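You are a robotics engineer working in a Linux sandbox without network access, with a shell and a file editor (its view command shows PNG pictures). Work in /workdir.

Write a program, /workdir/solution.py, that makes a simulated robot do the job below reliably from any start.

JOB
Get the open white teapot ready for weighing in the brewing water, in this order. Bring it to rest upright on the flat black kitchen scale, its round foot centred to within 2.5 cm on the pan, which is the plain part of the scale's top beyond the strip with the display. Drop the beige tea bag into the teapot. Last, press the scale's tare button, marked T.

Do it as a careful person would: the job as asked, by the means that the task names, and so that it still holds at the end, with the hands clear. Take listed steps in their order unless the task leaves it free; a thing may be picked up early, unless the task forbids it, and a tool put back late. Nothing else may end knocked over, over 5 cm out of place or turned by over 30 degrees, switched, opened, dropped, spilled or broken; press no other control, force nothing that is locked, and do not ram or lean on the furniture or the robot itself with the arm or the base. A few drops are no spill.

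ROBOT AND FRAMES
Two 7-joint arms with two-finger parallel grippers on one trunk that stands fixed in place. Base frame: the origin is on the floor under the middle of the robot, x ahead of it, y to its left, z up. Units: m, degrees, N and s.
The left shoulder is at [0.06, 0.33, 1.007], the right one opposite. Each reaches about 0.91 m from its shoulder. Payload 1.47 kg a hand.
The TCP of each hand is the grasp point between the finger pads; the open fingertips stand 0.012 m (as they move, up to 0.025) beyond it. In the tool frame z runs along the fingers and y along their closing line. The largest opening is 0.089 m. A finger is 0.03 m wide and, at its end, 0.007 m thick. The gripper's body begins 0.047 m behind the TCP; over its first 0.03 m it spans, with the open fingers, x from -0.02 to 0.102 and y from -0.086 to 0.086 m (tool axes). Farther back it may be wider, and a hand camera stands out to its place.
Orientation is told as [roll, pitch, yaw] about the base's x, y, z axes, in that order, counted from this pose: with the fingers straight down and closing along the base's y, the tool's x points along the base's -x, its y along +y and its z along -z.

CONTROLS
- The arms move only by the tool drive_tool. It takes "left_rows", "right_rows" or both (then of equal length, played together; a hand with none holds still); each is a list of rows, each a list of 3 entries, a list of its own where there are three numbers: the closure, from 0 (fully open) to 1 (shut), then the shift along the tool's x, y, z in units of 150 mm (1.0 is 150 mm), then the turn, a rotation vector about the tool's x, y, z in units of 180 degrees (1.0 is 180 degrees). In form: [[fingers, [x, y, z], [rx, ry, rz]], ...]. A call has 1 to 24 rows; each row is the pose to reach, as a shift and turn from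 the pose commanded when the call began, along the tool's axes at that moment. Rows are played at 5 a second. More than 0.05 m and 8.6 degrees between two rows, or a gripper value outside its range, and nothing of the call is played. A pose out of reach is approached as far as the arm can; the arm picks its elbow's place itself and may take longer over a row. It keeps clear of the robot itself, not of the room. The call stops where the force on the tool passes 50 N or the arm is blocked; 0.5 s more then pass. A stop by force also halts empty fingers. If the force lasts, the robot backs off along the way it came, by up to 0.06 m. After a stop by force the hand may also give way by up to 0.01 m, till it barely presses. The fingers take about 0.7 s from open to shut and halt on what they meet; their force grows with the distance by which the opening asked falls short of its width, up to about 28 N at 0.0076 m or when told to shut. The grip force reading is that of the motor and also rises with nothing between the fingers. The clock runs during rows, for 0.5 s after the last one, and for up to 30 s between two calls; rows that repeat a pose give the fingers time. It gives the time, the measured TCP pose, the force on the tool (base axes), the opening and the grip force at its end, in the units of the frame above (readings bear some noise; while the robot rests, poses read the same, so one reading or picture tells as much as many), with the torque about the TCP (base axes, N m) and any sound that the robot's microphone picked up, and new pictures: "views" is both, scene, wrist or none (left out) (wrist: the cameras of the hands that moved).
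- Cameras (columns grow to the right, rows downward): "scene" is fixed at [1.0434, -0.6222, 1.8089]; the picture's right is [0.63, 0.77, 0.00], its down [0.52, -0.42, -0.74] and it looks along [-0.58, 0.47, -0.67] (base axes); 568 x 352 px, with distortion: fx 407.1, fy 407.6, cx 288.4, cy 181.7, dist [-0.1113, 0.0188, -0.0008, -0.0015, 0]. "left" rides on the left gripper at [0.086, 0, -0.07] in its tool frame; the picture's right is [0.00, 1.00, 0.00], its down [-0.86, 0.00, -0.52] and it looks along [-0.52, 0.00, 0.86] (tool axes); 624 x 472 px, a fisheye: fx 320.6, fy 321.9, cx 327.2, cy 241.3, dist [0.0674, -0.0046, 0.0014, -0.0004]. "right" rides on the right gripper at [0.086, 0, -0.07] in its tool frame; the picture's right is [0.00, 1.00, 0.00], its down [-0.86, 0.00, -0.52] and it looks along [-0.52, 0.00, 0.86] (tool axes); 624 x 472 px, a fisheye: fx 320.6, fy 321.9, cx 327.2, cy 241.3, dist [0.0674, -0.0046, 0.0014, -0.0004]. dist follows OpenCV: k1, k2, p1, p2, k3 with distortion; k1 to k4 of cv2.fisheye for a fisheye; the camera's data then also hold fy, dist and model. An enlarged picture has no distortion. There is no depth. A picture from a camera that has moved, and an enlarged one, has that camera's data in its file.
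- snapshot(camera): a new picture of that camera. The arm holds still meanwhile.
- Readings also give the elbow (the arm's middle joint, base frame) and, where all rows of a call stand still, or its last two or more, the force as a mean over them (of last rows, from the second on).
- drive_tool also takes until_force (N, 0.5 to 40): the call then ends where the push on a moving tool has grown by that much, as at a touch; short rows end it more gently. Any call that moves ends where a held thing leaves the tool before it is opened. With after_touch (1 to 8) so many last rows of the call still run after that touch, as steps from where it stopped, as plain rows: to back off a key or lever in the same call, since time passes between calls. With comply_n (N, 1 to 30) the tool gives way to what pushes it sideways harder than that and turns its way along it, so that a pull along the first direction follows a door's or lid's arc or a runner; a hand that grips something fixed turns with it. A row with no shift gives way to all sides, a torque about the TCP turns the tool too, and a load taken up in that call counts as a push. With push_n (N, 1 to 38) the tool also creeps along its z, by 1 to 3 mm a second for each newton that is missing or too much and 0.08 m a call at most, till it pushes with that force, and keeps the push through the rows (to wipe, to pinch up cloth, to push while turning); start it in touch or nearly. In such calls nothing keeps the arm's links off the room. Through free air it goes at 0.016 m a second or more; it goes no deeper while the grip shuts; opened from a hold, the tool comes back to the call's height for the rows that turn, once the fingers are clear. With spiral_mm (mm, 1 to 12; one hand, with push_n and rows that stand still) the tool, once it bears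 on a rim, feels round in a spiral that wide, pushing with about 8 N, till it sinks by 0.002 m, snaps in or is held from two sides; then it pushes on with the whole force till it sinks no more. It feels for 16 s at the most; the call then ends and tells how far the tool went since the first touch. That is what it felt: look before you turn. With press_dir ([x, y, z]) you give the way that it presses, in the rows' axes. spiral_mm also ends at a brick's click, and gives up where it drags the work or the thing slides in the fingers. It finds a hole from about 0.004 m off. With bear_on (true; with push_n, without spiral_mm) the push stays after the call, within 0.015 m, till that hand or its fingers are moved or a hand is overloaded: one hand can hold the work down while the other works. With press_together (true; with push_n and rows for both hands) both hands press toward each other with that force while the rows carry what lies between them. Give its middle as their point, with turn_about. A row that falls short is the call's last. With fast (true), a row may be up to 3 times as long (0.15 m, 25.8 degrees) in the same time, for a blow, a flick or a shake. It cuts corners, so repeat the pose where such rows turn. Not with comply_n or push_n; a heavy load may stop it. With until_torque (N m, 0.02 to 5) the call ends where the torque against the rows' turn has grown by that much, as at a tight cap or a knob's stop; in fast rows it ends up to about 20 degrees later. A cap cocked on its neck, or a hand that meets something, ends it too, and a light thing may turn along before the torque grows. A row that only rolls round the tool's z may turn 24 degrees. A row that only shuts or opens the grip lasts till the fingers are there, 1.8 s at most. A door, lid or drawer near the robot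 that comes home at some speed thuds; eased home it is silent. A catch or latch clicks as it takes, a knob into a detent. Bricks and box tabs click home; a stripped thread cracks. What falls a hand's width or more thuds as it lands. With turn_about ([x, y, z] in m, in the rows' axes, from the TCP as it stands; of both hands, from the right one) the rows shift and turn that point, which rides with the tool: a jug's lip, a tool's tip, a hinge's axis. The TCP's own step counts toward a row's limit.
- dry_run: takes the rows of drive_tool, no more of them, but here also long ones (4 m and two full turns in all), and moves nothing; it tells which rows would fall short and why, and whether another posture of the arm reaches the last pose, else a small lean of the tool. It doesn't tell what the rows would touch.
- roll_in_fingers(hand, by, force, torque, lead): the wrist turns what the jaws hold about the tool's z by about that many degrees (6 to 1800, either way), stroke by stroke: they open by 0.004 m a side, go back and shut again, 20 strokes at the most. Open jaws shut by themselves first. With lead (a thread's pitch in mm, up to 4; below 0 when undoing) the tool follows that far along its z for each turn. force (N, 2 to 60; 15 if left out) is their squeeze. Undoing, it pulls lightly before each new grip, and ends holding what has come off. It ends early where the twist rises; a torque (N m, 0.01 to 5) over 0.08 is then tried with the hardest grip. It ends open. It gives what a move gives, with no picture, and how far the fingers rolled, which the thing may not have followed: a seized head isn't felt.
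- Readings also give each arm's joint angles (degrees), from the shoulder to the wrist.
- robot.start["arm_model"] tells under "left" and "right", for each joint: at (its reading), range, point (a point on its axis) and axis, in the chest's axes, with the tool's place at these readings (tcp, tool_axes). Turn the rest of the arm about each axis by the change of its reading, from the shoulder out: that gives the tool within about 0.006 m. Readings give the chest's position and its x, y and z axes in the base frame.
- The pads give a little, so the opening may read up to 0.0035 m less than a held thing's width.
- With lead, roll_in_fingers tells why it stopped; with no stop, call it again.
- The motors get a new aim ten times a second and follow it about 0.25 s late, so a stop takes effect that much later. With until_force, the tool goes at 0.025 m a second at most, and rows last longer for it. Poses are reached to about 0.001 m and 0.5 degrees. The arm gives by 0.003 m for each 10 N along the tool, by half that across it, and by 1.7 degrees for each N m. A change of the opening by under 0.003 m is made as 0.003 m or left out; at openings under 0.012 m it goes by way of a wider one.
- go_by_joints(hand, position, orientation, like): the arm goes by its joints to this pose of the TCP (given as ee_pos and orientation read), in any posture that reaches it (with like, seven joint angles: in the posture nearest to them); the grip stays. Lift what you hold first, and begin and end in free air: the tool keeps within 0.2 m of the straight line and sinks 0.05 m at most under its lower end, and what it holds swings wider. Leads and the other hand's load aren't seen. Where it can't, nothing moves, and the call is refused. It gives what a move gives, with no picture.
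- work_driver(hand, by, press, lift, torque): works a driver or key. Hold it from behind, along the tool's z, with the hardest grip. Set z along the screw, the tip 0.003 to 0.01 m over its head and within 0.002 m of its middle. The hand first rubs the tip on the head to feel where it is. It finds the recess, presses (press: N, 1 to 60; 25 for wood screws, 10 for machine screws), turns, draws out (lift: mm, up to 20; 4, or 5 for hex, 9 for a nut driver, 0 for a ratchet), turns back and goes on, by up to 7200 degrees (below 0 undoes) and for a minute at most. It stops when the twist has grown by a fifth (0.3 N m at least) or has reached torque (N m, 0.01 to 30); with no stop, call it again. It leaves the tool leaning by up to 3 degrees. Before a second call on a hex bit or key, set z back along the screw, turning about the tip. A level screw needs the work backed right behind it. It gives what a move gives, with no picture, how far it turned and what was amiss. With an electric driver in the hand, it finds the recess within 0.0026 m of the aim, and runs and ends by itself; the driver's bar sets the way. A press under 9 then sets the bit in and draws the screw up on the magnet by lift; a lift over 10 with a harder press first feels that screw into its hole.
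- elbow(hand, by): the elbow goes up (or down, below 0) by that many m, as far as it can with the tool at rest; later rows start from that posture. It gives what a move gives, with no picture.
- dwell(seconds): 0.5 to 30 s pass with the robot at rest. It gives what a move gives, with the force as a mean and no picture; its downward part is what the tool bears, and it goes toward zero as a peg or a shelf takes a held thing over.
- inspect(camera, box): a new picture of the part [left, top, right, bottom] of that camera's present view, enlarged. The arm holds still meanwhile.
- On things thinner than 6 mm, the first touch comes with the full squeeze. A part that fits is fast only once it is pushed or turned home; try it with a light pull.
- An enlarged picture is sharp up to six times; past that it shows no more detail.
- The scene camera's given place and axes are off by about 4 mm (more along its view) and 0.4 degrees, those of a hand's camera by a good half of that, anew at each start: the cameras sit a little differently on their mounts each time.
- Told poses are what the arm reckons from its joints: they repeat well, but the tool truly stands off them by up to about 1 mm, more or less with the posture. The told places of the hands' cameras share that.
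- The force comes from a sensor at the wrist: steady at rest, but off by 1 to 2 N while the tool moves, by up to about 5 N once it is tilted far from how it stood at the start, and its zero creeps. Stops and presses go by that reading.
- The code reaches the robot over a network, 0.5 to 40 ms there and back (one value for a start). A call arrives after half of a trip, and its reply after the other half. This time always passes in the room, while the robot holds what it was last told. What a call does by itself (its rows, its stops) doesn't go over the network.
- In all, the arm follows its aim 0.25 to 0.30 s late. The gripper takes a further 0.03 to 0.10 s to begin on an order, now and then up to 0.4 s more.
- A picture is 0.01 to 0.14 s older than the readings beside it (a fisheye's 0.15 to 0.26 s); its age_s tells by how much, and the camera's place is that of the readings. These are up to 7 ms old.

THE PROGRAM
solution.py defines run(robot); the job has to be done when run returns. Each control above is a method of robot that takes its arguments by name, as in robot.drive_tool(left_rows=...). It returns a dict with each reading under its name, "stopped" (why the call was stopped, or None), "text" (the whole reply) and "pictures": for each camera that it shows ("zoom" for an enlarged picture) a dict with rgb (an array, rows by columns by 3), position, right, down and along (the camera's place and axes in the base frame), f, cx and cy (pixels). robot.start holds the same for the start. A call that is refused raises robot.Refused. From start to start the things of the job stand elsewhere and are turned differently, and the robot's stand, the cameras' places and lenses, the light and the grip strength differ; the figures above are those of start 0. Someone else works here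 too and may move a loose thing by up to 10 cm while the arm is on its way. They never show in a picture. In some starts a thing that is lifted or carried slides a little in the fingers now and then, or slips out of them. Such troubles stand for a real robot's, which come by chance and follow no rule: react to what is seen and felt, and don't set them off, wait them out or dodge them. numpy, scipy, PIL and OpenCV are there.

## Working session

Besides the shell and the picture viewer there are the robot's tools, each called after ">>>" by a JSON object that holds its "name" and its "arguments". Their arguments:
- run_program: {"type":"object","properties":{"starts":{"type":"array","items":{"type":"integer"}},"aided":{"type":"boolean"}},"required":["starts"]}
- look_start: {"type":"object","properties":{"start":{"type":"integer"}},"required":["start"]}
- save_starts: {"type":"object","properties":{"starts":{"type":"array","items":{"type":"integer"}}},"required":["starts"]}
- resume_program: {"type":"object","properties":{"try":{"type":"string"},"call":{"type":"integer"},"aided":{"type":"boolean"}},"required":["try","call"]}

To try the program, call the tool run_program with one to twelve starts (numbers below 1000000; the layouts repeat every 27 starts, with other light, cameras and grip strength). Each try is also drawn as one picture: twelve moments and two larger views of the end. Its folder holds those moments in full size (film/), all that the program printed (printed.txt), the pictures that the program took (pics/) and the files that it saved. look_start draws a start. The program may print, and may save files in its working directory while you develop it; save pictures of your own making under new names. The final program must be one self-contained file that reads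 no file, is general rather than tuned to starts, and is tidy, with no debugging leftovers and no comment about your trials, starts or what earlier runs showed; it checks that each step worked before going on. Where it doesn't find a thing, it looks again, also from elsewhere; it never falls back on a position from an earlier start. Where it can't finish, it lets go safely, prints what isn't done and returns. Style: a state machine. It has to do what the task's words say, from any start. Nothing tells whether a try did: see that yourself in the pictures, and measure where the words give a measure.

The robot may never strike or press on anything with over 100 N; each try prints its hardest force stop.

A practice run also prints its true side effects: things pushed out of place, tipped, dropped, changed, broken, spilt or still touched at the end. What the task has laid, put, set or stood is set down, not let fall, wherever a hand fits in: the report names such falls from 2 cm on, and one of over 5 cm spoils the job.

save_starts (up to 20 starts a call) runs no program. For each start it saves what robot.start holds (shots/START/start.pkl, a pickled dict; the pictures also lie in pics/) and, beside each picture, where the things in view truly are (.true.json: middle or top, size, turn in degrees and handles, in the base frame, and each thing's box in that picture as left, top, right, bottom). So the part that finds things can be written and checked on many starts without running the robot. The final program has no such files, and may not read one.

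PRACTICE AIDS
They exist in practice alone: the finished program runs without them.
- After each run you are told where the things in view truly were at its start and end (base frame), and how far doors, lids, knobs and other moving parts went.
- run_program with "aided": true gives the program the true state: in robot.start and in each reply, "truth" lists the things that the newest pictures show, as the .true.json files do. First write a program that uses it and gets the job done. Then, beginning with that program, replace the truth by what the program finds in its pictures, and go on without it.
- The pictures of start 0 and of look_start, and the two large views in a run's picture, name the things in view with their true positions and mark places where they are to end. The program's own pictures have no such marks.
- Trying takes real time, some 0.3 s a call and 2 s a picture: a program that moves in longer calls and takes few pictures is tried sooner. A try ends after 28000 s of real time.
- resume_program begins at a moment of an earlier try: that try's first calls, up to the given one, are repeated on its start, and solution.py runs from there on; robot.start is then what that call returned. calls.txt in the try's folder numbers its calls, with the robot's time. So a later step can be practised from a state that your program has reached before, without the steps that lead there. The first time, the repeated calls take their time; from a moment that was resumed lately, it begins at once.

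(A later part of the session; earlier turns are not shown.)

>>> {"name": "run_program", "arguments": {"starts": [0,1,2,3], "aided": true}}

```text
start 0: the program ran to its end; ended at 74 s after 47 calls; force stops 0; side effects: none; picture: runs/013_start0/film.png
truly, at the start (base frame, m): teapot middle [0.719, -0.074, 0.969], turned -180.0 degrees; kitchen scale pan top [0.778, 0.13, 0.928], turned -92.0 degrees; tea bag middle [0.7, 0.32, 0.915]; kitchen scale tare button middle [0.672, 0.078, 0.929], slid to -0.0 (shut 0.0, open 0.002)
truly, at the end (base frame, m): teapot middle [0.779, 0.131, 0.987], turned -179.0 degrees; kitchen scale tare button middle [0.672, 0.078, 0.929], slid to -0.0 (shut 0.0, open 0.002); large cup button middle [0.788, 0.344, 1.09], slid to -0.0 (shut 0.0, open 0.002); small cup button middle [0.788, 0.37, 1.09], slid to -0.0 (shut 0.0, open 0.002); power button middle [0.788, 0.452, 1.09], slid to -0.0 (shut 0.0, open 0.002); coffee machine lid middle [0.842, 0.4, 1.145], turned to -0.0 degrees (shut 0.0, open 100.0); kitchen scale middle [0.76, 0.13, 0.919], turned -92.0 degrees; dishwasher program dial middle [0.641, 0.194, 0.777], turned to 0.0 degrees (shut 0.0, open 240.0)
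truly, parts that move: kitchen scale tare button slides from 0 (shut) to 2 (open) mm: -0 at the start, -0 to 1.4 on the way, -0 at the end; large cup button slides from 0 (shut) to 2 (open) mm: -0 at the start, -0 to -0 on the way, -0 at the end; small cup button slides from 0 (shut) to 2 (open) mm: -0 at the start, -0 to -0 on the way, -0 at the end; coffee machine lid turns from 0 (shut) to 100 (open) degrees: -0 at the start, -0 to -0 on the way, -0 at the end; dishwasher program dial turns from 0 (shut) to 240 (open) degrees: 0 at the start, 0 to 0 on the way, 0 at the end; power button slides from 0 (shut) to 2 (open) mm: -0 at the start, -0 to -0 on the way, -0 at the end; microwave power dial turns from 0 (shut) to 180 (open) degrees: 180 at the start, 180 to 180 on the way, 180 at the end; microwave timer dial turns from 0 (shut) to 300 (open) degrees: 0 at the start, 0 to 0 on the way, 0 at the end
8 g0.0 pot[0.719, -0.074, 0.969] -180.0 0 bag[0.7, 0.32, 0.915] 
shut t19.4 dp[-1  0  0] F[-1.6  0.2 -0.4] T[-0.06 -0.12  0.04] w0.006 g28.1 pot[0.715, -0.073, 0.971] -179.0 2 bag[0.7, 0.32, 0.915] 
lift t21.1 dp[0 0 0] F[-0.2  0.2 -6.8] T[-0.13 -0.21  0.  ] w0.006 g27.2 pot[0.717, -0.073, 0.986] -179.0 1 bag[0.7, 0.32, 0.915] 
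mid t22.7 dp[0 0 0] F[-0.4 -0.2 -6.4] T[-0.1  -0.19  0.04] w0.006 g27.9 pot[0.732, -0.022, 0.986] -179.0 1 bag[0.7, 0.32, 0.915] 
over t26.3 dp[-1  1  0] F[-0.6  0.  -6.5] T[-0.12 -0.24  0.02] w0.006 g27.9 pot[0.779, 0.131, 1.003] -179.0 1 bag[0.7, 0.32, 0.915] 
down t28.7 dp[0 0 0] F[-0.6 -0.2 -3.1] T[-0.08 -0.19  0.04] w0.006 g27.6 pot[0.779, 0.131, 0.988] -179.0 1 bag[0.7, 0.32, 0.915] ['stopped in row 9 (left hand): the force on the tool changed ']
open t31.9 dp[-1  0  0] F[-0.3 -0.1 -0.1] T[ 0.01 -0.02  0.03] w0.02 g0.1 pot[0.779, 0.131, 0.987] -179.0 0 bag[0.7, 0.32, 0.915] 
out t33.8 dp[-1  0  0] F[-0.2 -0.3 -0.3] T[ 0.03 -0.02  0.03] w0.02 g0.1 pot[0.779, 0.131, 0.987] -179.0 0 bag[0.7, 0.32, 0.915] 
check t38.3 dp[-1  1  0] F[-0.2 -0.8 -0.3] T[ 0.08 -0.06  0.09] w0.0888 g0.1 pot[0.779, 0.131, 0.987] -179.0 0 bag[0.7, 0.32, 0.915] 
touch t45.2 dp[0 0 0] F[-0.5 -0.2  1.2] T[0.04 0.02 0.03] w0.0656 g0.5 pot[0.779, 0.131, 0.987] -179.0 0 bag[0.7, 0.32, 0.915] ['stopped in row 10 (left hand): the force on the tool changed']
shut t47.7 dp[0 0 1] F[ 0.1 -0.4  2.2] T[ 0.05 -0.02  0.01] w0.034 g1.0 pot[0.779, 0.131, 0.987] -179.0 0 bag[0.701, 0.32, 0.915] 
lift t49.0 dp[0 1 0] F[-0.1 -0.3  0.4] T[0.02 0.01 0.01] w0.0336 g0.2 pot[0.779, 0.131, 0.987] -179.0 0 bag[0.681, 0.32, 0.958] 
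above t52.5 dp[-1  1  1] F[-0.4  0.1  0.7] T[0.01 0.   0.02] w0.0336 g0.3 pot[0.779, 0.131, 0.987] -179.0 0 bag[0.776, 0.131, 1.084] 
low t54.0 dp[-1  1  1] F[0.  0.  0.2] T[0.02 0.02 0.01] w0.0336 g0.0 pot[0.779, 0.131, 0.987] -179.0 0 bag[0.776, 0.13, 1.041] 
drop t55.6 dp[-1  1  1] F[-0.5 -0.1  0.3] T[ 0.02 -0.01  0.02] w0.0548 g0.0 pot[0.779, 0.131, 0.987] -179.0 0 bag[0.775, 0.131, 0.941] 
look t56.6 dp[-1  1  1] F[-0.2  0.3  0.8] T[-0.03  0.05 -0.03] w0.0888 g0.1 pot[0.779, 0.131, 0.987] -179.0 0 bag[0.775, 0.131, 0.941] 
pre t65.8 dp[1 0 2] F[0.  0.1 0.1] T[-0.02  0.02 -0.05] w0.0 g22.2 pot[0.779, 0.131, 0.987] -179.0 0 
press t68.3 dp[0 0 0] F[-1.2 -0.3  3.6] T[-0.02  0.04 -0.05] w0.0 g21.7 pot[0.779, 0.131, 0.987] -179.0 0 ['heard: click']
up t69.3 dp[ 0 -1 -4] F[-0.1  0.3 -0.5] T[-0.01 -0.02 -0.07] w0.0 g22.3 pot[0.779, 0.131, 0.987] -179.0 0

start 1: the program ran to its end; ended at 73 s after 47 calls; force stops 0; side effects: none; picture: runs/013_start1/film.png
truly, at the start (base frame, m): teapot middle [0.622, -0.117, 0.969], turned -180.0 degrees; kitchen scale pan top [0.678, 0.129, 0.928], turned -92.0 degrees; tea bag middle [0.6, 0.32, 0.915]; kitchen scale tare button middle [0.572, 0.078, 0.929], slid to -0.0 (shut 0.0, open 0.002)
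truly, at the end (base frame, m): teapot middle [0.678, 0.13, 0.987], turned -179.0 degrees; tea bag middle [0.675, 0.131, 0.941]; kitchen scale tare button middle [0.572, 0.078, 0.929], slid to -0.0 (shut 0.0, open 0.002); large cup button middle [0.688, 0.344, 1.09], slid to -0.0 (shut 0.0, open 0.002); small cup button middle [0.688, 0.37, 1.09], slid to -0.0 (shut 0.0, open 0.002); coffee machine lid middle [0.742, 0.4, 1.145], turned to -0.0 degrees (shut 0.0, open 100.0); power button middle [0.688, 0.452, 1.09], slid to -0.0 (shut 0.0, open 0.002); kitchen scale middle [0.66, 0.13, 0.919], turned -92.0 degrees; drip tray middle [0.754, 0.4, 0.936], turned -90.0 degrees; pod coffee machine middle [0.862, 0.4, 1.029], turned -90.0 degrees; dishwasher program dial middle [0.541, 0.194, 0.777], turned to 0.0 degrees (shut 0.0, open 240.0)
truly, parts that move: kitchen scale tare button slides from 0 (shut) to 2 (open) mm: -0 at the start, -0 to 2 on the way, -0 at the end; large cup button slides from 0 (shut) to 2 (open) mm: -0 at the start, -0 to -0 on the way, -0 at the end; small cup button slides from 0 (shut) to 2 (open) mm: -0 at the start, -0 to -0 on the way, -0 at the end; coffee machine lid turns from 0 (shut) to 100 (open) degrees: -0 at the start, -0 to -0 on the way, -0 at the end; power button slides from 0 (shut) to 2 (open) mm: -0 at the start, -0 to -0 on the way, -0 at the end; dishwasher program dial turns from 0 (shut) to 240 (open) degrees: 0 at the start, 0 to 0 on the way, 0 at the end; microwave power dial turns from 0 (shut) to 180 (open) degrees: 180 at the start, 180 to 180 on the way, 180 at the end; microwave timer dial turns from 0 (shut) to 300 (open) degrees: 0 at the start, 0 to 0 on the way, 0 at the end
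5] 
shut t20.2 dp[-1  0  0] F[-1.2  0.9  1.7] T[ 0.03  0.01 -0.03] w0.0059 g27.4 pot[0.618, -0.115, 0.971] 179.0 2 bag[0.6, 0.32, 0.915] 
lift t22.0 dp[ 1  0 -1] F[ 0.1 -0.3 -6.7] T[-0.12 -0.23  0.  ] w0.0059 g27.4 pot[0.62, -0.116, 0.984] 179.0 1 bag[0.6, 0.32, 0.915] 
mid t23.9 dp[ 0  0 -1] F[ 0.4 -0.5 -6.8] T[-0.11 -0.2  -0.01] w0.0059 g27.5 pot[0.642, -0.025, 0.985] 180.0 1 bag[0.6, 0.32, 0.915] 
over t27.6 dp[-1  0 -1] F[ 0.5 -0.1 -6.5] T[-0.13 -0.18 -0.05] w0.0059 g27.9 pot[0.678, 0.13, 1.003] -180.0 1 bag[0.6, 0.32, 0.915] 
down t29.9 dp[0 0 0] F[ 0.5 -0.5 -3. ] T[-0.11 -0.29 -0.02] w0.0059 g27.6 pot[0.679, 0.13, 0.988] -180.0 1 bag[0.6, 0.32, 0.915] ['stopped in row 8 (left hand): the force on the tool changed ']
open t32.6 dp[0 0 0] F[ 0.1 -0.3  0. ] T[0.02 0.01 0.01] w0.02 g0.0 pot[0.678, 0.13, 0.987] -179.0 0 bag[0.6, 0.32, 0.915] 
out t34.6 dp[0 0 0] F[ 0.3 -0.2  0.2] T[0.03 0.04 0.  ] w0.02 g0.0 pot[0.678, 0.13, 0.987] -179.0 0 bag[0.6, 0.32, 0.915] 
check t39.1 dp[0 1 0] F[-0.2  1.1 -1.7] T[-0.13 -0.17 -0.15] w0.0887 g0.2 pot[0.678, 0.13, 0.987] -179.0 0 bag[0.6, 0.32, 0.915] 
touch t46.1 dp[0 0 0] F[-0.7  0.7  0.7] T[-0.06 -0.07 -0.11] w0.0661 g0.0 pot[0.678, 0.13, 0.987] -179.0 0 bag[0.6, 0.32, 0.915] ['stopped in row 10 (left hand): the force on the tool changed']
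shut t48.7 dp[0 0 1] F[-0.2  0.4  1.5] T[-0.08 -0.09 -0.14] w0.034 g0.3 pot[0.678, 0.13, 0.987] -179.0 0 bag[0.601, 0.32, 0.915] 
lift t49.9 dp[-1  0  0] F[-0.4  0.6 -0.6] T[-0.03 -0.09 -0.1 ] w0.034 g0.3 pot[0.678, 0.13, 0.987] -179.0 0 bag[0.58, 0.321, 0.959] 
above t53.2 dp[0 1 1] F[ 0.2  1.5 -2.2] T[-0.17 -0.17 -0.19] w0.034 g0.4 pot[0.678, 0.13, 0.987] -179.0 0 bag[0.676, 0.131, 1.083] 
low t54.8 dp[0 1 0] F[ 0.1  1.  -2. ] T[-0.13 -0.16 -0.16] w0.034 g0.1 pot[0.678, 0.13, 0.987] -179.0 0 bag[0.676, 0.131, 1.04] 
drop t56.3 dp[0 1 0] F[ 0.2  1.  -1.8] T[-0.12 -0.14 -0.17] w0.0547 g0.0 pot[0.678, 0.13, 0.987] -179.0 0 bag[0.675, 0.131, 0.941] 
look t57.5 dp[-1  1  0] F[ 0.3  0.6 -2.1] T[-0.1  -0.17 -0.13] w0.0887 g0.1 pot[0.678, 0.13, 0.987] -179.0 0 bag[0.675, 0.131, 0.941] 
pre t64.6 dp[2 1 1] F[-0.7 -0.9 -1.6] T[ 0.25 -0.18  0.06] w0.0 g23.1 pot[0.678, 0.13, 0.987] -179.0 0 bag[0.675, 0.131, 0.941] 
press t67.1 dp[0 0 0] F[-2.2 -2.2  3.9] T[ 0.24 -0.17  0.08] w0.0 g21.9 pot[0.678, 0.13, 0.987] -179.0 0 bag[0.675, 0.131, 0.941] ['heard: click']
up t68.1 dp[ 0  0 -4] F[-0.8 -0.9 -1.8] T[ 0.25 -0.2   0.05] w0.0 g22.2 pot[0.678, 0.13, 0.987] -179.0 0 bag[0.675, 0.131, 0.941]

start 2: the program ran to its end; ended at 77 s after 47 calls; force stops 0; side effects: none; picture: runs/013_start2/film.png
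truly, at the start (base frame, m): teapot middle [0.667, -0.07, 0.969], turned -180.0 degrees; kitchen scale pan top [0.728, 0.179, 0.928], turned -92.0 degrees; tea bag middle [0.65, 0.37, 0.915]; kitchen scale tare button middle [0.622, 0.128, 0.929], slid to -0.0 (shut 0.0, open 0.002)
truly, at the end (base frame, m): teapot middle [0.731, 0.179, 0.987], turned -179.0 degrees; kitchen scale tare button middle [0.622, 0.128, 0.929], slid to -0.0 (shut 0.0, open 0.002); large cup button middle [0.738, 0.394, 1.09], slid to -0.0 (shut 0.0, open 0.002); small cup button middle [0.738, 0.42, 1.09], slid to -0.0 (shut 0.0, open 0.002); kitchen scale middle [0.71, 0.18, 0.919], turned -92.0 degrees; coffee machine lid middle [0.792, 0.45, 1.145], turned to -0.0 degrees (shut 0.0, open 100.0); power button middle [0.738, 0.502, 1.09], slid to -0.0 (shut 0.0, open 0.002); dishwasher program dial middle [0.591, 0.244, 0.777], turned to 0.0 degrees (shut 0.0, open 240.0)
truly, parts that move: kitchen scale tare button slides from 0 (shut) to 2 (open) mm: -0 at the start, -0 to 1.5 on the way, -0 at the end; large cup button slides from 0 (shut) to 2 (open) mm: -0 at the start, -0 to -0 on the way, -0 at the end; small cup button slides from 0 (shut) to 2 (open) mm: -0 at the start, -0 to -0 on the way, -0 at the end; coffee machine lid turns from 0 (shut) to 100 (open) degrees: -0 at the start, -0 to -0 on the way, -0 at the end; power button slides from 0 (shut) to 2 (open) mm: -0 at the start, -0 to -0 on the way, -0 at the end; dishwasher program dial turns from 0 (shut) to 240 (open) degrees: 0 at the start, 0 to 0 on the way, 0 at the end; microwave power dial turns from 0 (shut) to 180 (open) degrees: 180 at the start, 180 to 180 on the way, 180 at the end; microwave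 timer dial turns from 0 (shut) to 300 (open) degrees: 0 at the start, 0 to 0 on the way, 0 at the end
7, -0.07, 0.969] -180.0 0 bag[0.65, 0.37, 0.915] 
shut t20.4 dp[-1  0  1] F[-1.8  1.6  2.1] T[ 0.02  0.   -0.07] w0.0059 g27.7 pot[0.664, -0.069, 0.971] -180.0 2 bag[0.65, 0.37, 0.915] 
lift t22.2 dp[ 0 -1  0] F[-0.1  0.5 -7.2] T[-0.2  -0.3  -0.08] w0.0059 g27.8 pot[0.666, -0.07, 0.984] -180.0 1 bag[0.65, 0.37, 0.915] 
mid t24.1 dp[0 0 0] F[-0.3  0.4 -6.8] T[-0.17 -0.28 -0.06] w0.0059 g28.0 pot[0.691, 0.025, 0.985] -180.0 0 bag[0.65, 0.37, 0.915] 
over t28.0 dp[-1  0  0] F[ 0.2  0.6 -7.3] T[-0.2  -0.28 -0.1 ] w0.0059 g27.8 pot[0.731, 0.179, 1.002] -179.0 1 bag[0.65, 0.37, 0.915] 
down t30.3 dp[0 0 0] F[ 0.7  0.6 -4.8] T[-0.2  -0.25 -0.07] w0.0059 g27.5 pot[0.731, 0.179, 0.988] -179.0 0 bag[0.65, 0.37, 0.915] ['stopped in row 8 (left hand): the force on the tool changed ']
open t33.0 dp[0 0 0] F[-0.4  0.3 -0.5] T[-0.05 -0.09  0.  ] w0.0201 g0.0 pot[0.731, 0.179, 0.987] -179.0 0 bag[0.65, 0.37, 0.915] 
out t35.0 dp[0 0 0] F[-0.7  0.5 -0.4] T[-0.07 -0.11 -0.03] w0.0201 g0.0 pot[0.731, 0.179, 0.987] -179.0 0 bag[0.65, 0.37, 0.915] 
check t39.7 dp[0 1 0] F[ 2.1  1.3 -0.8] T[-0.2   0.18 -0.19] w0.0887 g0.0 pot[0.731, 0.179, 0.987] -179.0 0 bag[0.65, 0.37, 0.915] 
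touch t47.0 dp[0 0 0] F[1.9 0.6 0. ] T[-0.1   0.19 -0.03] w0.0657 g0.1 pot[0.731, 0.179, 0.987] -179.0 0 bag[0.65, 0.37, 0.915] ['stopped in row 10 (left hand): the force on the tool changed']
shut t49.5 dp[1 0 1] F[1.2 1.1 2.1] T[-0.12  0.24 -0.05] w0.0341 g0.8 pot[0.731, 0.179, 0.987] -179.0 0 bag[0.651, 0.371, 0.915] 
lift t50.7 dp[0 0 0] F[ 2.3  1.  -0.5] T[-0.13  0.23 -0.03] w0.0335 g0.2 pot[0.731, 0.179, 0.987] -179.0 0 bag[0.631, 0.371, 0.959] 
above t54.5 dp[1 1 0] F[ 2.5  1.3 -0.9] T[-0.2   0.2  -0.18] w0.0335 g0.2 pot[0.731, 0.179, 0.987] -179.0 0 bag[0.729, 0.18, 1.083] 
low t56.1 dp[0 0 0] F[ 1.9  1.1 -1.1] T[-0.2   0.13 -0.17] w0.0335 g0.6 pot[0.731, 0.179, 0.987] -179.0 0 bag[0.727, 0.179, 1.04] 
drop t57.8 dp[0 0 0] F[ 2.   1.  -1.2] T[-0.18  0.13 -0.15] w0.0549 g0.1 pot[0.731, 0.179, 0.987] -179.0 0 bag[0.732, 0.179, 0.941] 
look t58.8 dp[0 1 0] F[ 2.3  0.8 -0.9] T[-0.16  0.19 -0.13] w0.0887 g0.0 pot[0.731, 0.179, 0.987] -179.0 0 bag[0.732, 0.179, 0.941] 
pre t67.9 dp[-1  1  2] F[-0.1 -0.4 -1. ] T[ 0.11 -0.06  0.05] w0.0 g22.3 pot[0.731, 0.179, 0.987] -179.0 0 
press t70.5 dp[0 0 0] F[-1.1 -0.9  2.8] T[ 0.13 -0.04  0.05] w0.0 g21.7 pot[0.731, 0.179, 0.987] -179.0 0 ['heard: click']
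up t71.6 dp[ 0  0 -3] F[-0.1 -0.4 -1.1] T[ 0.11 -0.08  0.04] w0.0 g22.6 pot[0.731, 0.179, 0.987] -179.0 0

start 3: the program ran to its end; ended at 100 s after 65 calls; force stops 0; side effects: none; picture: runs/013_start3/film.png
truly, at the start (base frame, m): teapot middle [0.72, -0.161, 0.969], turned -180.0 degrees; kitchen scale pan top [0.778, 0.13, 0.928], turned -92.0 degrees; tea bag middle [0.7, 0.32, 0.915]; kitchen scale tare button middle [0.672, 0.078, 0.929], slid to -0.0 (shut 0.0, open 0.002)
truly, at the end (base frame, m): teapot middle [0.78, 0.13, 0.987], turned -178.0 degrees; kitchen scale tare button middle [0.672, 0.078, 0.929], slid to -0.0 (shut 0.0, open 0.002); large cup button middle [0.788, 0.344, 1.09], slid to -0.0 (shut 0.0, open 0.002); small cup button middle [0.788, 0.37, 1.09], slid to -0.0 (shut 0.0, open 0.002); power button middle [0.788, 0.452, 1.09], slid to -0.0 (shut 0.0, open 0.002); coffee machine lid middle [0.842, 0.4, 1.145], turned to -0.0 degrees (shut 0.0, open 100.0); kitchen scale middle [0.76, 0.13, 0.919], turned -92.0 degrees; dishwasher program dial middle [0.641, 0.194, 0.777], turned to 0.0 degrees (shut 0.0, open 240.0)
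truly, parts that move: kitchen scale tare button slides from 0 (shut) to 2 (open) mm: -0 at the start, -0 to 1.5 on the way, -0 at the end; large cup button slides from 0 (shut) to 2 (open) mm: -0 at the start, -0 to -0 on the way, -0 at the end; small cup button slides from 0 (shut) to 2 (open) mm: -0 at the start, -0 to -0 on the way, -0 at the end; power button slides from 0 (shut) to 2 (open) mm: -0 at the start, -0 to -0 on the way, -0 at the end; coffee machine lid turns from 0 (shut) to 100 (open) degrees: -0 at the start, -0 to -0 on the way, -0 at the end; dishwasher program dial turns from 0 (shut) to 240 (open) degrees: 0 at the start, 0 to 0 on the way, 0 at the end; microwave power dial turns from 0 (shut) to 180 (open) degrees: 180 at the start, 180 to 180 on the way, 180 at the end; microwave timer dial turns from 0 (shut) to 300 (open) degrees: 0 at the start, 0 to 0 on the way, 0 at the end
[0.7, 0.32, 0.915] 
shut t46.4 dp[0 0 1] F[-1.4  0.7  2.6] T[0.17 0.02 0.05] w0.0064 g28.5 pot[0.701, -0.06, 0.971] -178.0 2 bag[0.7, 0.32, 0.915] 
lift t48.1 dp[ 0 -1 -1] F[-0.3 -0.9 -5.5] T[ 0.03 -0.13  0.08] w0.0064 g27.5 pot[0.703, -0.061, 0.984] -178.0 0 bag[0.7, 0.32, 0.915] 
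mid t49.7 dp[0 0 0] F[-0.2 -0.3 -6. ] T[-0.05 -0.17  0.02] w0.0064 g28.0 pot[0.72, -0.018, 0.985] -178.0 0 bag[0.7, 0.32, 0.915] 
over t53.4 dp[ 0  0 -1] F[-0.4 -0.4 -5.6] T[-0.03 -0.15  0.04] w0.0064 g27.9 pot[0.78, 0.131, 1.002] -178.0 0 bag[0.7, 0.32, 0.915] 
down t55.7 dp[0 0 0] F[-0.2 -0.5 -1.5] T[ 0.06 -0.12  0.02] w0.0064 g27.7 pot[0.78, 0.13, 0.988] -178.0 0 bag[0.7, 0.32, 0.915] ['stopped in row 9 (left hand): the force on the tool changed ']
open t58.4 dp[0 1 0] F[-0.6  0.   0.4] T[ 0.03 -0.03  0.02] w0.0198 g0.0 pot[0.78, 0.13, 0.987] -178.0 0 bag[0.7, 0.32, 0.915] 
out t60.5 dp[-1  0  0] F[-0.5 -0.3  0.3] T[ 0.07 -0.01  0.03] w0.0198 g0.0 pot[0.78, 0.13, 0.987] -178.0 0 bag[0.7, 0.32, 0.915] 
check t65.2 dp[-1  0  0] F[-0.2  0.   0. ] T[ 0.03 -0.04 -0.01] w0.089 g0.0 pot[0.78, 0.13, 0.987] -178.0 0 bag[0.7, 0.32, 0.915] 
touch t72.3 dp[0 0 0] F[-0.6  0.1  0.5] T[ 0.05 -0.07 -0.04] w0.0659 g0.4 pot[0.78, 0.13, 0.987] -178.0 0 bag[0.7, 0.32, 0.915] ['stopped in row 10 (left hand): the force on the tool changed']
shut t74.9 dp[0 0 1] F[ 0.1 -0.1  2. ] T[ 0.07 -0.06 -0.05] w0.0339 g0.3 pot[0.78, 0.13, 0.987] -178.0 0 bag[0.701, 0.32, 0.915] 
lift t76.2 dp[ 0  1 -1] F[-0.3 -0.2 -0.2] T[ 0.05 -0.06 -0.02] w0.0339 g0.4 pot[0.78, 0.13, 0.987] -178.0 0 bag[0.681, 0.321, 0.958] 
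above t79.7 dp[1 1 0] F[-0.2 -0.3  0.1] T[ 0.06 -0.04  0.01] w0.0336 g0.2 pot[0.78, 0.13, 0.987] -178.0 0 bag[0.779, 0.13, 1.083] 
low t81.3 dp[0 0 0] F[ 0.1 -0.2  0. ] T[ 0.05  0.   -0.01] w0.0336 g0.4 pot[0.78, 0.13, 0.987] -178.0 0 bag[0.778, 0.129, 1.04] 
drop t82.9 dp[0 0 0] F[ 0.1 -0.2 -0.1] T[ 0.05 -0.02 -0.01] w0.0547 g0.0 pot[0.78, 0.13, 0.987] -178.0 0 bag[0.777, 0.13, 0.941] 
look t84.0 dp[0 1 0] F[ 0.  -0.3 -0.1] T[ 0.05 -0.03  0.01] w0.089 g0.0 pot[0.78, 0.13, 0.987] -178.0 0 bag[0.777, 0.13, 0.941] 
pre t91.9 dp[-1 -1 -2] F[ 0.4 -2.3 -1.2] T[ 0.32 -0.04  0.21] w0.0 g23.3 pot[0.78, 0.13, 0.987] -178.0 0 
press t94.8 dp[0 0 0] F[ 0.2 -2.   0.9] T[ 0.33 -0.13  0.15] w0.0 g22.1 pot[0.78, 0.13, 0.987] -178.0 0 ['heard: click', 'stopped in row 10 (right hand): the force on the tool change']
up t95.9 dp[ 0  0 -1] F[ 0.  -1.9 -1.4] T[ 0.31 -0.08  0.14] w0.0 g22.3 pot[0.78, 0.13, 0.987] -178.0 0
```

```bash
cd /workdir && ls && cat dev/lib0.py && cat dev/aided.py
```

```text
dev
mont.py
pics
runs
shots
solution.py
start0
summ.py
import numpy as np, cv2
from scipy.spatial.transform import Rotation as Rot
LOUD=[True]
R0=np.diag([-1.,1.,-1.])
def ori(r,p,y): return Rot.from_euler('xyz',[r,p,y],degrees=True).as_matrix()@R0
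class Arm:
    def __init__(s,robot,name,st):
        s.r=robot;s.n=name;s.last=st;s.grip=0.;s.sync(st)
    def sync(s,st):
        s.p=np.array(st[s.n+'_ee_pos'],float);s.R=ori(*st[s.n+'_orientation'])
    def rows(s,p,R,grip,step,ang,hold=0):
        d=s.R.T@(np.array(p)-s.p); rv=Rot.from_matrix(s.R.T@R).as_rotvec()
        n=max(1,int(np.ceil(max(np.linalg.norm(d)/step,np.degrees(np.linalg.norm(rv))/ang))))
        return d,rv,n
    def move(s,p,R=None,grip=None,step=0.04,ang=7,hold=0,**kw):
        R=s.R if R is None else R
        if grip is not None: s.grip=grip
        while True:
            d,rv,n=s.rows(p,R,grip,step,ang)
            m=min(n,24-hold)
            rows=[[float(s.grip),(d*k/n/0.15).tolist(),(rv*k/n/np.pi).tolist()] for k in range(1,m+1)]
            if m==n: rows+=[rows[-1]]*hold
            o=s.r.drive_tool(**{s.n+'_rows':rows},**kw); s.last=o
            if 'out of reach' in o['text']: print('SHORT',[l for l in o['text'].split('\n') if 'reach' in l])
            if o['stopped'] or 'until_force' in kw or 'out of reach' in o['text']:
                s.sync(o); break
            s.p=s.p+s.R@d*m/n; s.R=s.R@Rot.from_rotvec(rv*m/n).as_matrix()
            if m==n: break
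        if LOUD[0]: print(s.n,'t',o['t'],'cmd',np.round(s.p,4),'pos',o[s.n+'_ee_pos'],o[s.n+'_orientation'],'F',o[s.n+'_contact_force'],'T',o[s.n+'_ft_torque'],'J',np.round(o[s.n+'_joint angles']).astype(int).tolist(),'w',o[s.n+'_gripper_width'],o[s.n+'_grasp_force'],'STOP' if o['stopped'] else '',o['stopped'] or '')
        return o
def truth(o):
    return {t['name']+('_floor' if t['name']=='teapot' and 'top' in t else ''):t for t in o['truth']}
def aim(az,tilt):
    a,t=np.radians([az,tilt]);z=np.array([np.sin(t)*np.cos(a),np.sin(t)*np.sin(a),-np.cos(t)]);x=np.array([np.cos(t)*np.cos(a),np.cos(t)*np.sin(a),np.sin(t)])
    return np.array([x,np.cross(z,x),z]).T
def euler(R): return Rot.from_matrix(R@R0).as_euler('xyz',degrees=True).tolist()
def byjoints(A,p,R,like):
    o=A.r.go_by_joints(hand=A.n,position=[float(v) for v in p],orientation=euler(R),like=like); A.sync(o); A.last=o
    print(A.n,'J t',o['t'],o[A.n+'_ee_pos'],o[A.n+'_orientation'],o[A.n+'_joint angles'],o['stopped']); return o
def show(o,*names):
    T=truth(o)
    for n in names:
        if n in T: print('   ',n,{k:v for k,v in T[n].items() if k in('centre','yaw','tilt','foot_top_z','now')})
def potpose(robot):
    o=robot.snapshot(camera='scene'); t=truth(o)['teapot']; az=t['yaw']+180
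    u=np.array([np.cos(np.radians(az)),np.sin(np.radians(az)),0]); p=np.array(t['centre'])-0.004*u; p[2]=t['foot_top_z'][0]
    return p,(az+180)%360-180,u,t
def side(az,beta,lean=0):
    a,b=np.radians([az,beta]);u=np.array([np.cos(a),np.sin(a),0]);v=np.array([-u[1],u[0],0])
    z=v*np.cos(b)-np.array([0,0,np.sin(b)]);x=-u
    return np.array([x,np.cross(z,x),z]).T@Rot.from_euler('z',lean,degrees=True).as_matrix()
def trial(robot,R,name,g,Rg,pre,opening,shut,lift=0.03):
    R.move(pre,Rg,grip=opening)
    o0=R.move(g,Rg,step=0.01,hold=2,views='wrist')
    o=R.move(g,Rg,grip=shut,hold=4,views='scene'); t1=truth(o)['teapot']
    o=R.move(g+[0,0,lift],Rg,step=0.006,hold=5,views='both'); t=truth(o)['teapot']
    print(name,'| at',np.round(np.subtract(o0['right_ee_pos'],g),3),o0['right_contact_force'],'closed',t1['centre'],t1['yaw'],t1['tilt'],'w',o['right_gripper_width'],o['right_grasp_force'],'F',np.round(np.subtract(o['right_contact_force'],o0['right_contact_force']),1),'T',np.round(np.subtract(o['right_ft_torque'],o0['right_ft_torque']),2),'tilt',t['tilt'],t['centre'],t['yaw'],np.round(o['right_joint angles']))
    o=R.move(g+[0,0,0.0],Rg,step=0.006,hold=2)
    o=R.move(R.p,Rg,grip=opening,hold=3)
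    o=R.move(pre,Rg,step=0.015)
def rimgrip(p,az,tilt,depth,roll=90,alpha=0):
    w=np.array([np.cos(np.radians(az)),np.sin(np.radians(az)),0])
    Rg=aim(az,tilt)@Rot.from_euler('z',roll,degrees=True).as_matrix()@Rot.from_euler('y',alpha,degrees=True).as_matrix()
    return p+0.041*w+[0,0,0.112]+depth*Rg[:,2],Rg
SH={'left':np.array([0.06,0.33]),'right':np.array([0.06,-0.33])}
def azim(d): return np.degrees(np.arctan2(d[1],d[0]))
def clo(w): return 1-w/0.0888
def tpot(o):
    t=truth(o)['teapot']; az=t['yaw']+180
    u=np.array([np.cos(np.radians(az)),np.sin(np.radians(az)),0]); p=np.array(t['centre'])-0.004*u; p[2]=t['centre'][2]-0.059
    return p,t
def st(tag,A,o,F0=None):
    n=A.n; s=f"{tag} t{o['t']} dp{np.round((np.array(o[n+'_ee_pos'])-A.p)*1000).astype(int)} F{np.round(np.subtract(o[n+'_contact_force'],F0[0] if F0 else 0),1)} T{np.round(np.subtract(o[n+'_ft_torque'],F0[1] if F0 else 0),2)} w{o[n+'_gripper_width']} g{o[n+'_grasp_force']}"
    if o.get('truth'):
        T=truth(o)
        if 'teapot' in T: s+=f" pot{T['teapot']['centre']} {T['teapot']['yaw']} {T['teapot']['tilt']}"
        if 'tea bag' in T: s+=f" bag{T['tea bag']['centre']}"
    extra=[l for l in o['text'].split('\n') if not l.startswith(('t:','left_','right_','chest','left joints','right joints'))]
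    print(s,[e[:60] for e in extra] or '')
def carry(robot,A,goal,D=-0.003):
    n=A.n
    for k in range(4):
        p,t=tpot(robot.snapshot(camera='scene'))
        az=azim(p[:2]-SH[n]); az2=azim(goal[:2]-SH[n]); az=az+np.clip((az2-az)/2,-10,10)
        g,Rg=rimgrip(p,az,35,D)
        if k==0:
            A.move(g-0.15*Rg[:,2],Rg,grip=clo(0.023),views='both')
        o=A.move(g-0.06*Rg[:,2],Rg,grip=clo(0.023),hold=1,views='both')
        if np.linalg.norm(tpot(o)[0]-p)<0.004: break
        print('MOVED',np.round(tpot(o)[0]-p,3))
        A.move(A.p+[0,0,0.04])
        if np.linalg.norm(tpot(o)[0][:2]-SH[n])>0.77: return False
    F0=(o[n+'_contact_force'],o[n+'_ft_torque'])
    o=A.move(g,Rg,step=0.01,until_force=4,views='both'); st('in',A,o,F0)
    o=A.move(*rimgrip(p,az,40,D),grip=clo(0.014),ang=2,views='none')
    o=A.move(*rimgrip(p,az,45,D),grip=1,ang=2,hold=3,views='both'); st('shut',A,o,F0)
    held=lambda o:o[n+'_gripper_width']>0.002 and not o['stopped']
    def lost():
        print('LOST'); A.move(A.p,grip=clo(0.016),hold=2); o=A.move(A.p-0.08*A.R[:,2],views='both'); st('lost',A,o,F0); A.move(A.p+[0,0,0.04],views='both')
    o=A.move(*rimgrip(p+[0,0,0.016],az,46,D),step=0.005,hold=2,views='both'); st('lift',A,o,F0)
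    if not held(o): return lost()
    d=goal-p; d[2]=0; Dd=np.linalg.norm(d); az2=az2+np.clip(az-az2,-10,10)
    if goal[2]>p[2]+0.01:
        mid=goal-d/Dd*0.16; mid[2]=p[2]+0.016
        o=A.move(*rimgrip(mid,az,46,D),step=0.02,hold=2,views='both'); st('mid',A,o,F0)
        if not held(o): return lost()
        mid[2]=goal[2]+0.016
        o=A.move(*rimgrip(mid,az,46,D),step=0.01)
        if not held(o): st('raise',A,o,F0); return lost()
    o=A.move(*rimgrip(goal+[0,0,0.016],az2,46,D),step=0.02,hold=2,views='both'); st('over',A,o,F0)
    if not held(o): return lost()
    robot.snapshot(camera='right' if n=='left' else 'left')
    o=A.move(A.p-[0,0,0.025],step=0.003,until_force=5,views='both'); st('down',A,o,F0)
    q=goal.copy(); q[2]+=A.p[2]-rimgrip(goal,az2,46,D)[0][2]
    o=A.move(*rimgrip(q,az2,42,D),grip=clo(0.014),ang=1.5,views='none')
    o=A.move(*rimgrip(q,az2,36,D),grip=clo(0.02),ang=2,hold=1,views='both'); st('open',A,o,F0)
    o=A.move(A.p-0.06*A.R[:,2],step=0.01,views='both'); st('out',A,o,F0)
    A.move(A.p-0.04*A.R[:,2]+[0,0,0.02],views='wrist')
    return True
def run(robot):
    LOUD[0]=False
    s0=robot.start
    L=Arm(robot,'left',s0);R=Arm(robot,'right',s0)
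    homeR=([0.5,-0.15,1.2],aim(10,52)); homeL=([0.5,0.24,1.2],aim(-5,52))
    byjoints(R,*homeR,[15,-20,0,110,0,55,5])
    byjoints(L,*homeL,[-10,-20,0,110,0,55,-5])
    o=robot.snapshot(camera='left'); T=truth(o); pan=np.array(T['kitchen scale pan']['top'])
    robot.snapshot(camera='right')
    for k in range(4):
        p,t=tpot(robot.snapshot(camera='scene'))
        if np.linalg.norm(p-pan)<0.012: break
        if np.linalg.norm(p[:2]-SH['left'])>0.77:
            L.move(*homeL,grip=0); R.move(*homeR)
            carry(robot,R,np.array([pan[0]-0.075,pan[1]-0.19,p[2]])); R.move(*homeR,grip=0,views='wrist')
        else:
            R.move([0.42,-0.33,1.15],aim(35,55),views='wrist')
            carry(robot,L,pan)
    o=L.move(pan+[-0.1,0,0.25],aim(-10,45),grip=0,views='both'); st('check',L,o)
    for k in range(3):
        b=truth(robot.snapshot(camera='scene'))['tea bag']; c=np.array(b['corners']); bag=np.array(b['centre']); az=azim(c[2]-c[1]); az=(az+90)%180-90
        Rg=aim(az,40)
        if k==0: L.move(bag+[-0.14,0,0.25],aim(0,40),views='both')
        tip=lambda q:q-Rg@[-0.015,0,0.021]
        o=L.move(tip(bag+[-0.03,0,0.06]),Rg,grip=clo(0.066),views='both')
        if np.linalg.norm(np.array(truth(o)['tea bag']['centre'])-bag)<0.003: break
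        print('BAGMOVED',np.round(np.array(truth(o)['tea bag']['centre'])-bag,3))
    o=L.move(tip(bag+[0,0,0.015]),Rg,views='both')
    o=L.move(tip(bag+[0,0,-0.012]),Rg,step=0.003,until_force=3,views='wrist'); st('touch',L,o); 
    o=L.move(L.p+[0,0,0.003]); 
    o=L.move(L.p,grip=clo(0.034),hold=3,views='both'); st('shut',L,o)
    o=L.move(L.p+[-0.02,0,0.05],step=0.02,views='both'); st('lift',L,o)
    p,t=tpot(robot.snapshot(camera='scene'))
    o=L.move([L.p[0],L.p[1],p[2]+0.18],step=0.03); 
    Rg=aim(-12,45)
    o=L.move(tip(p+[0,0,0.16]),Rg,step=0.03,views='both'); st('above',L,o)
    o=L.move(tip(p+[0,0,0.118]),Rg,step=0.01,views='both'); st('low',L,o)
    o=L.move(L.p,grip=clo(0.055),hold=3,views='both'); st('drop',L,o)
    o=L.move(p+[-0.03,0,0.2],aim(-12,45),grip=0,views='both'); st('look',L,o)
    L.move(*homeL,views='wrist')
    bt=np.array(T['kitchen scale tare button']['handles'][0]) if 'kitchen scale tare button' in T else pan+[-0.106,-0.052,0.003]
    Rg=aim(45,45); tip=lambda q:q-Rg@[-0.015,0,0.025]
    o=R.move(tip(bt+[-0.06,-0.04,0.12]),Rg,grip=0,views='both')
    o=R.move(tip(bt+[-0.01,-0.01,0.04]),Rg,grip=1,hold=3,views='both')
    o=R.move(tip(bt+[0,0,0.01]),Rg,hold=1,views='wrist');st('pre',R,o)
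    o=R.move(tip(bt+[0,0,-0.008]),Rg,step=0.002,until_force=8,views='both');st('press',R,o); 
    o=R.move(tip(bt+[-0.01,-0.01,0.04]),Rg,views='both');st('up',R,o)
    o=R.move(tip(bt+[-0.06,-0.04,0.12]),Rg,grip=0,views='both')
    R.move([pan[0]-0.3,pan[1]-0.08,1.07],aim(20,65),views='wrist')
    R.move(*homeR,views='both')
```

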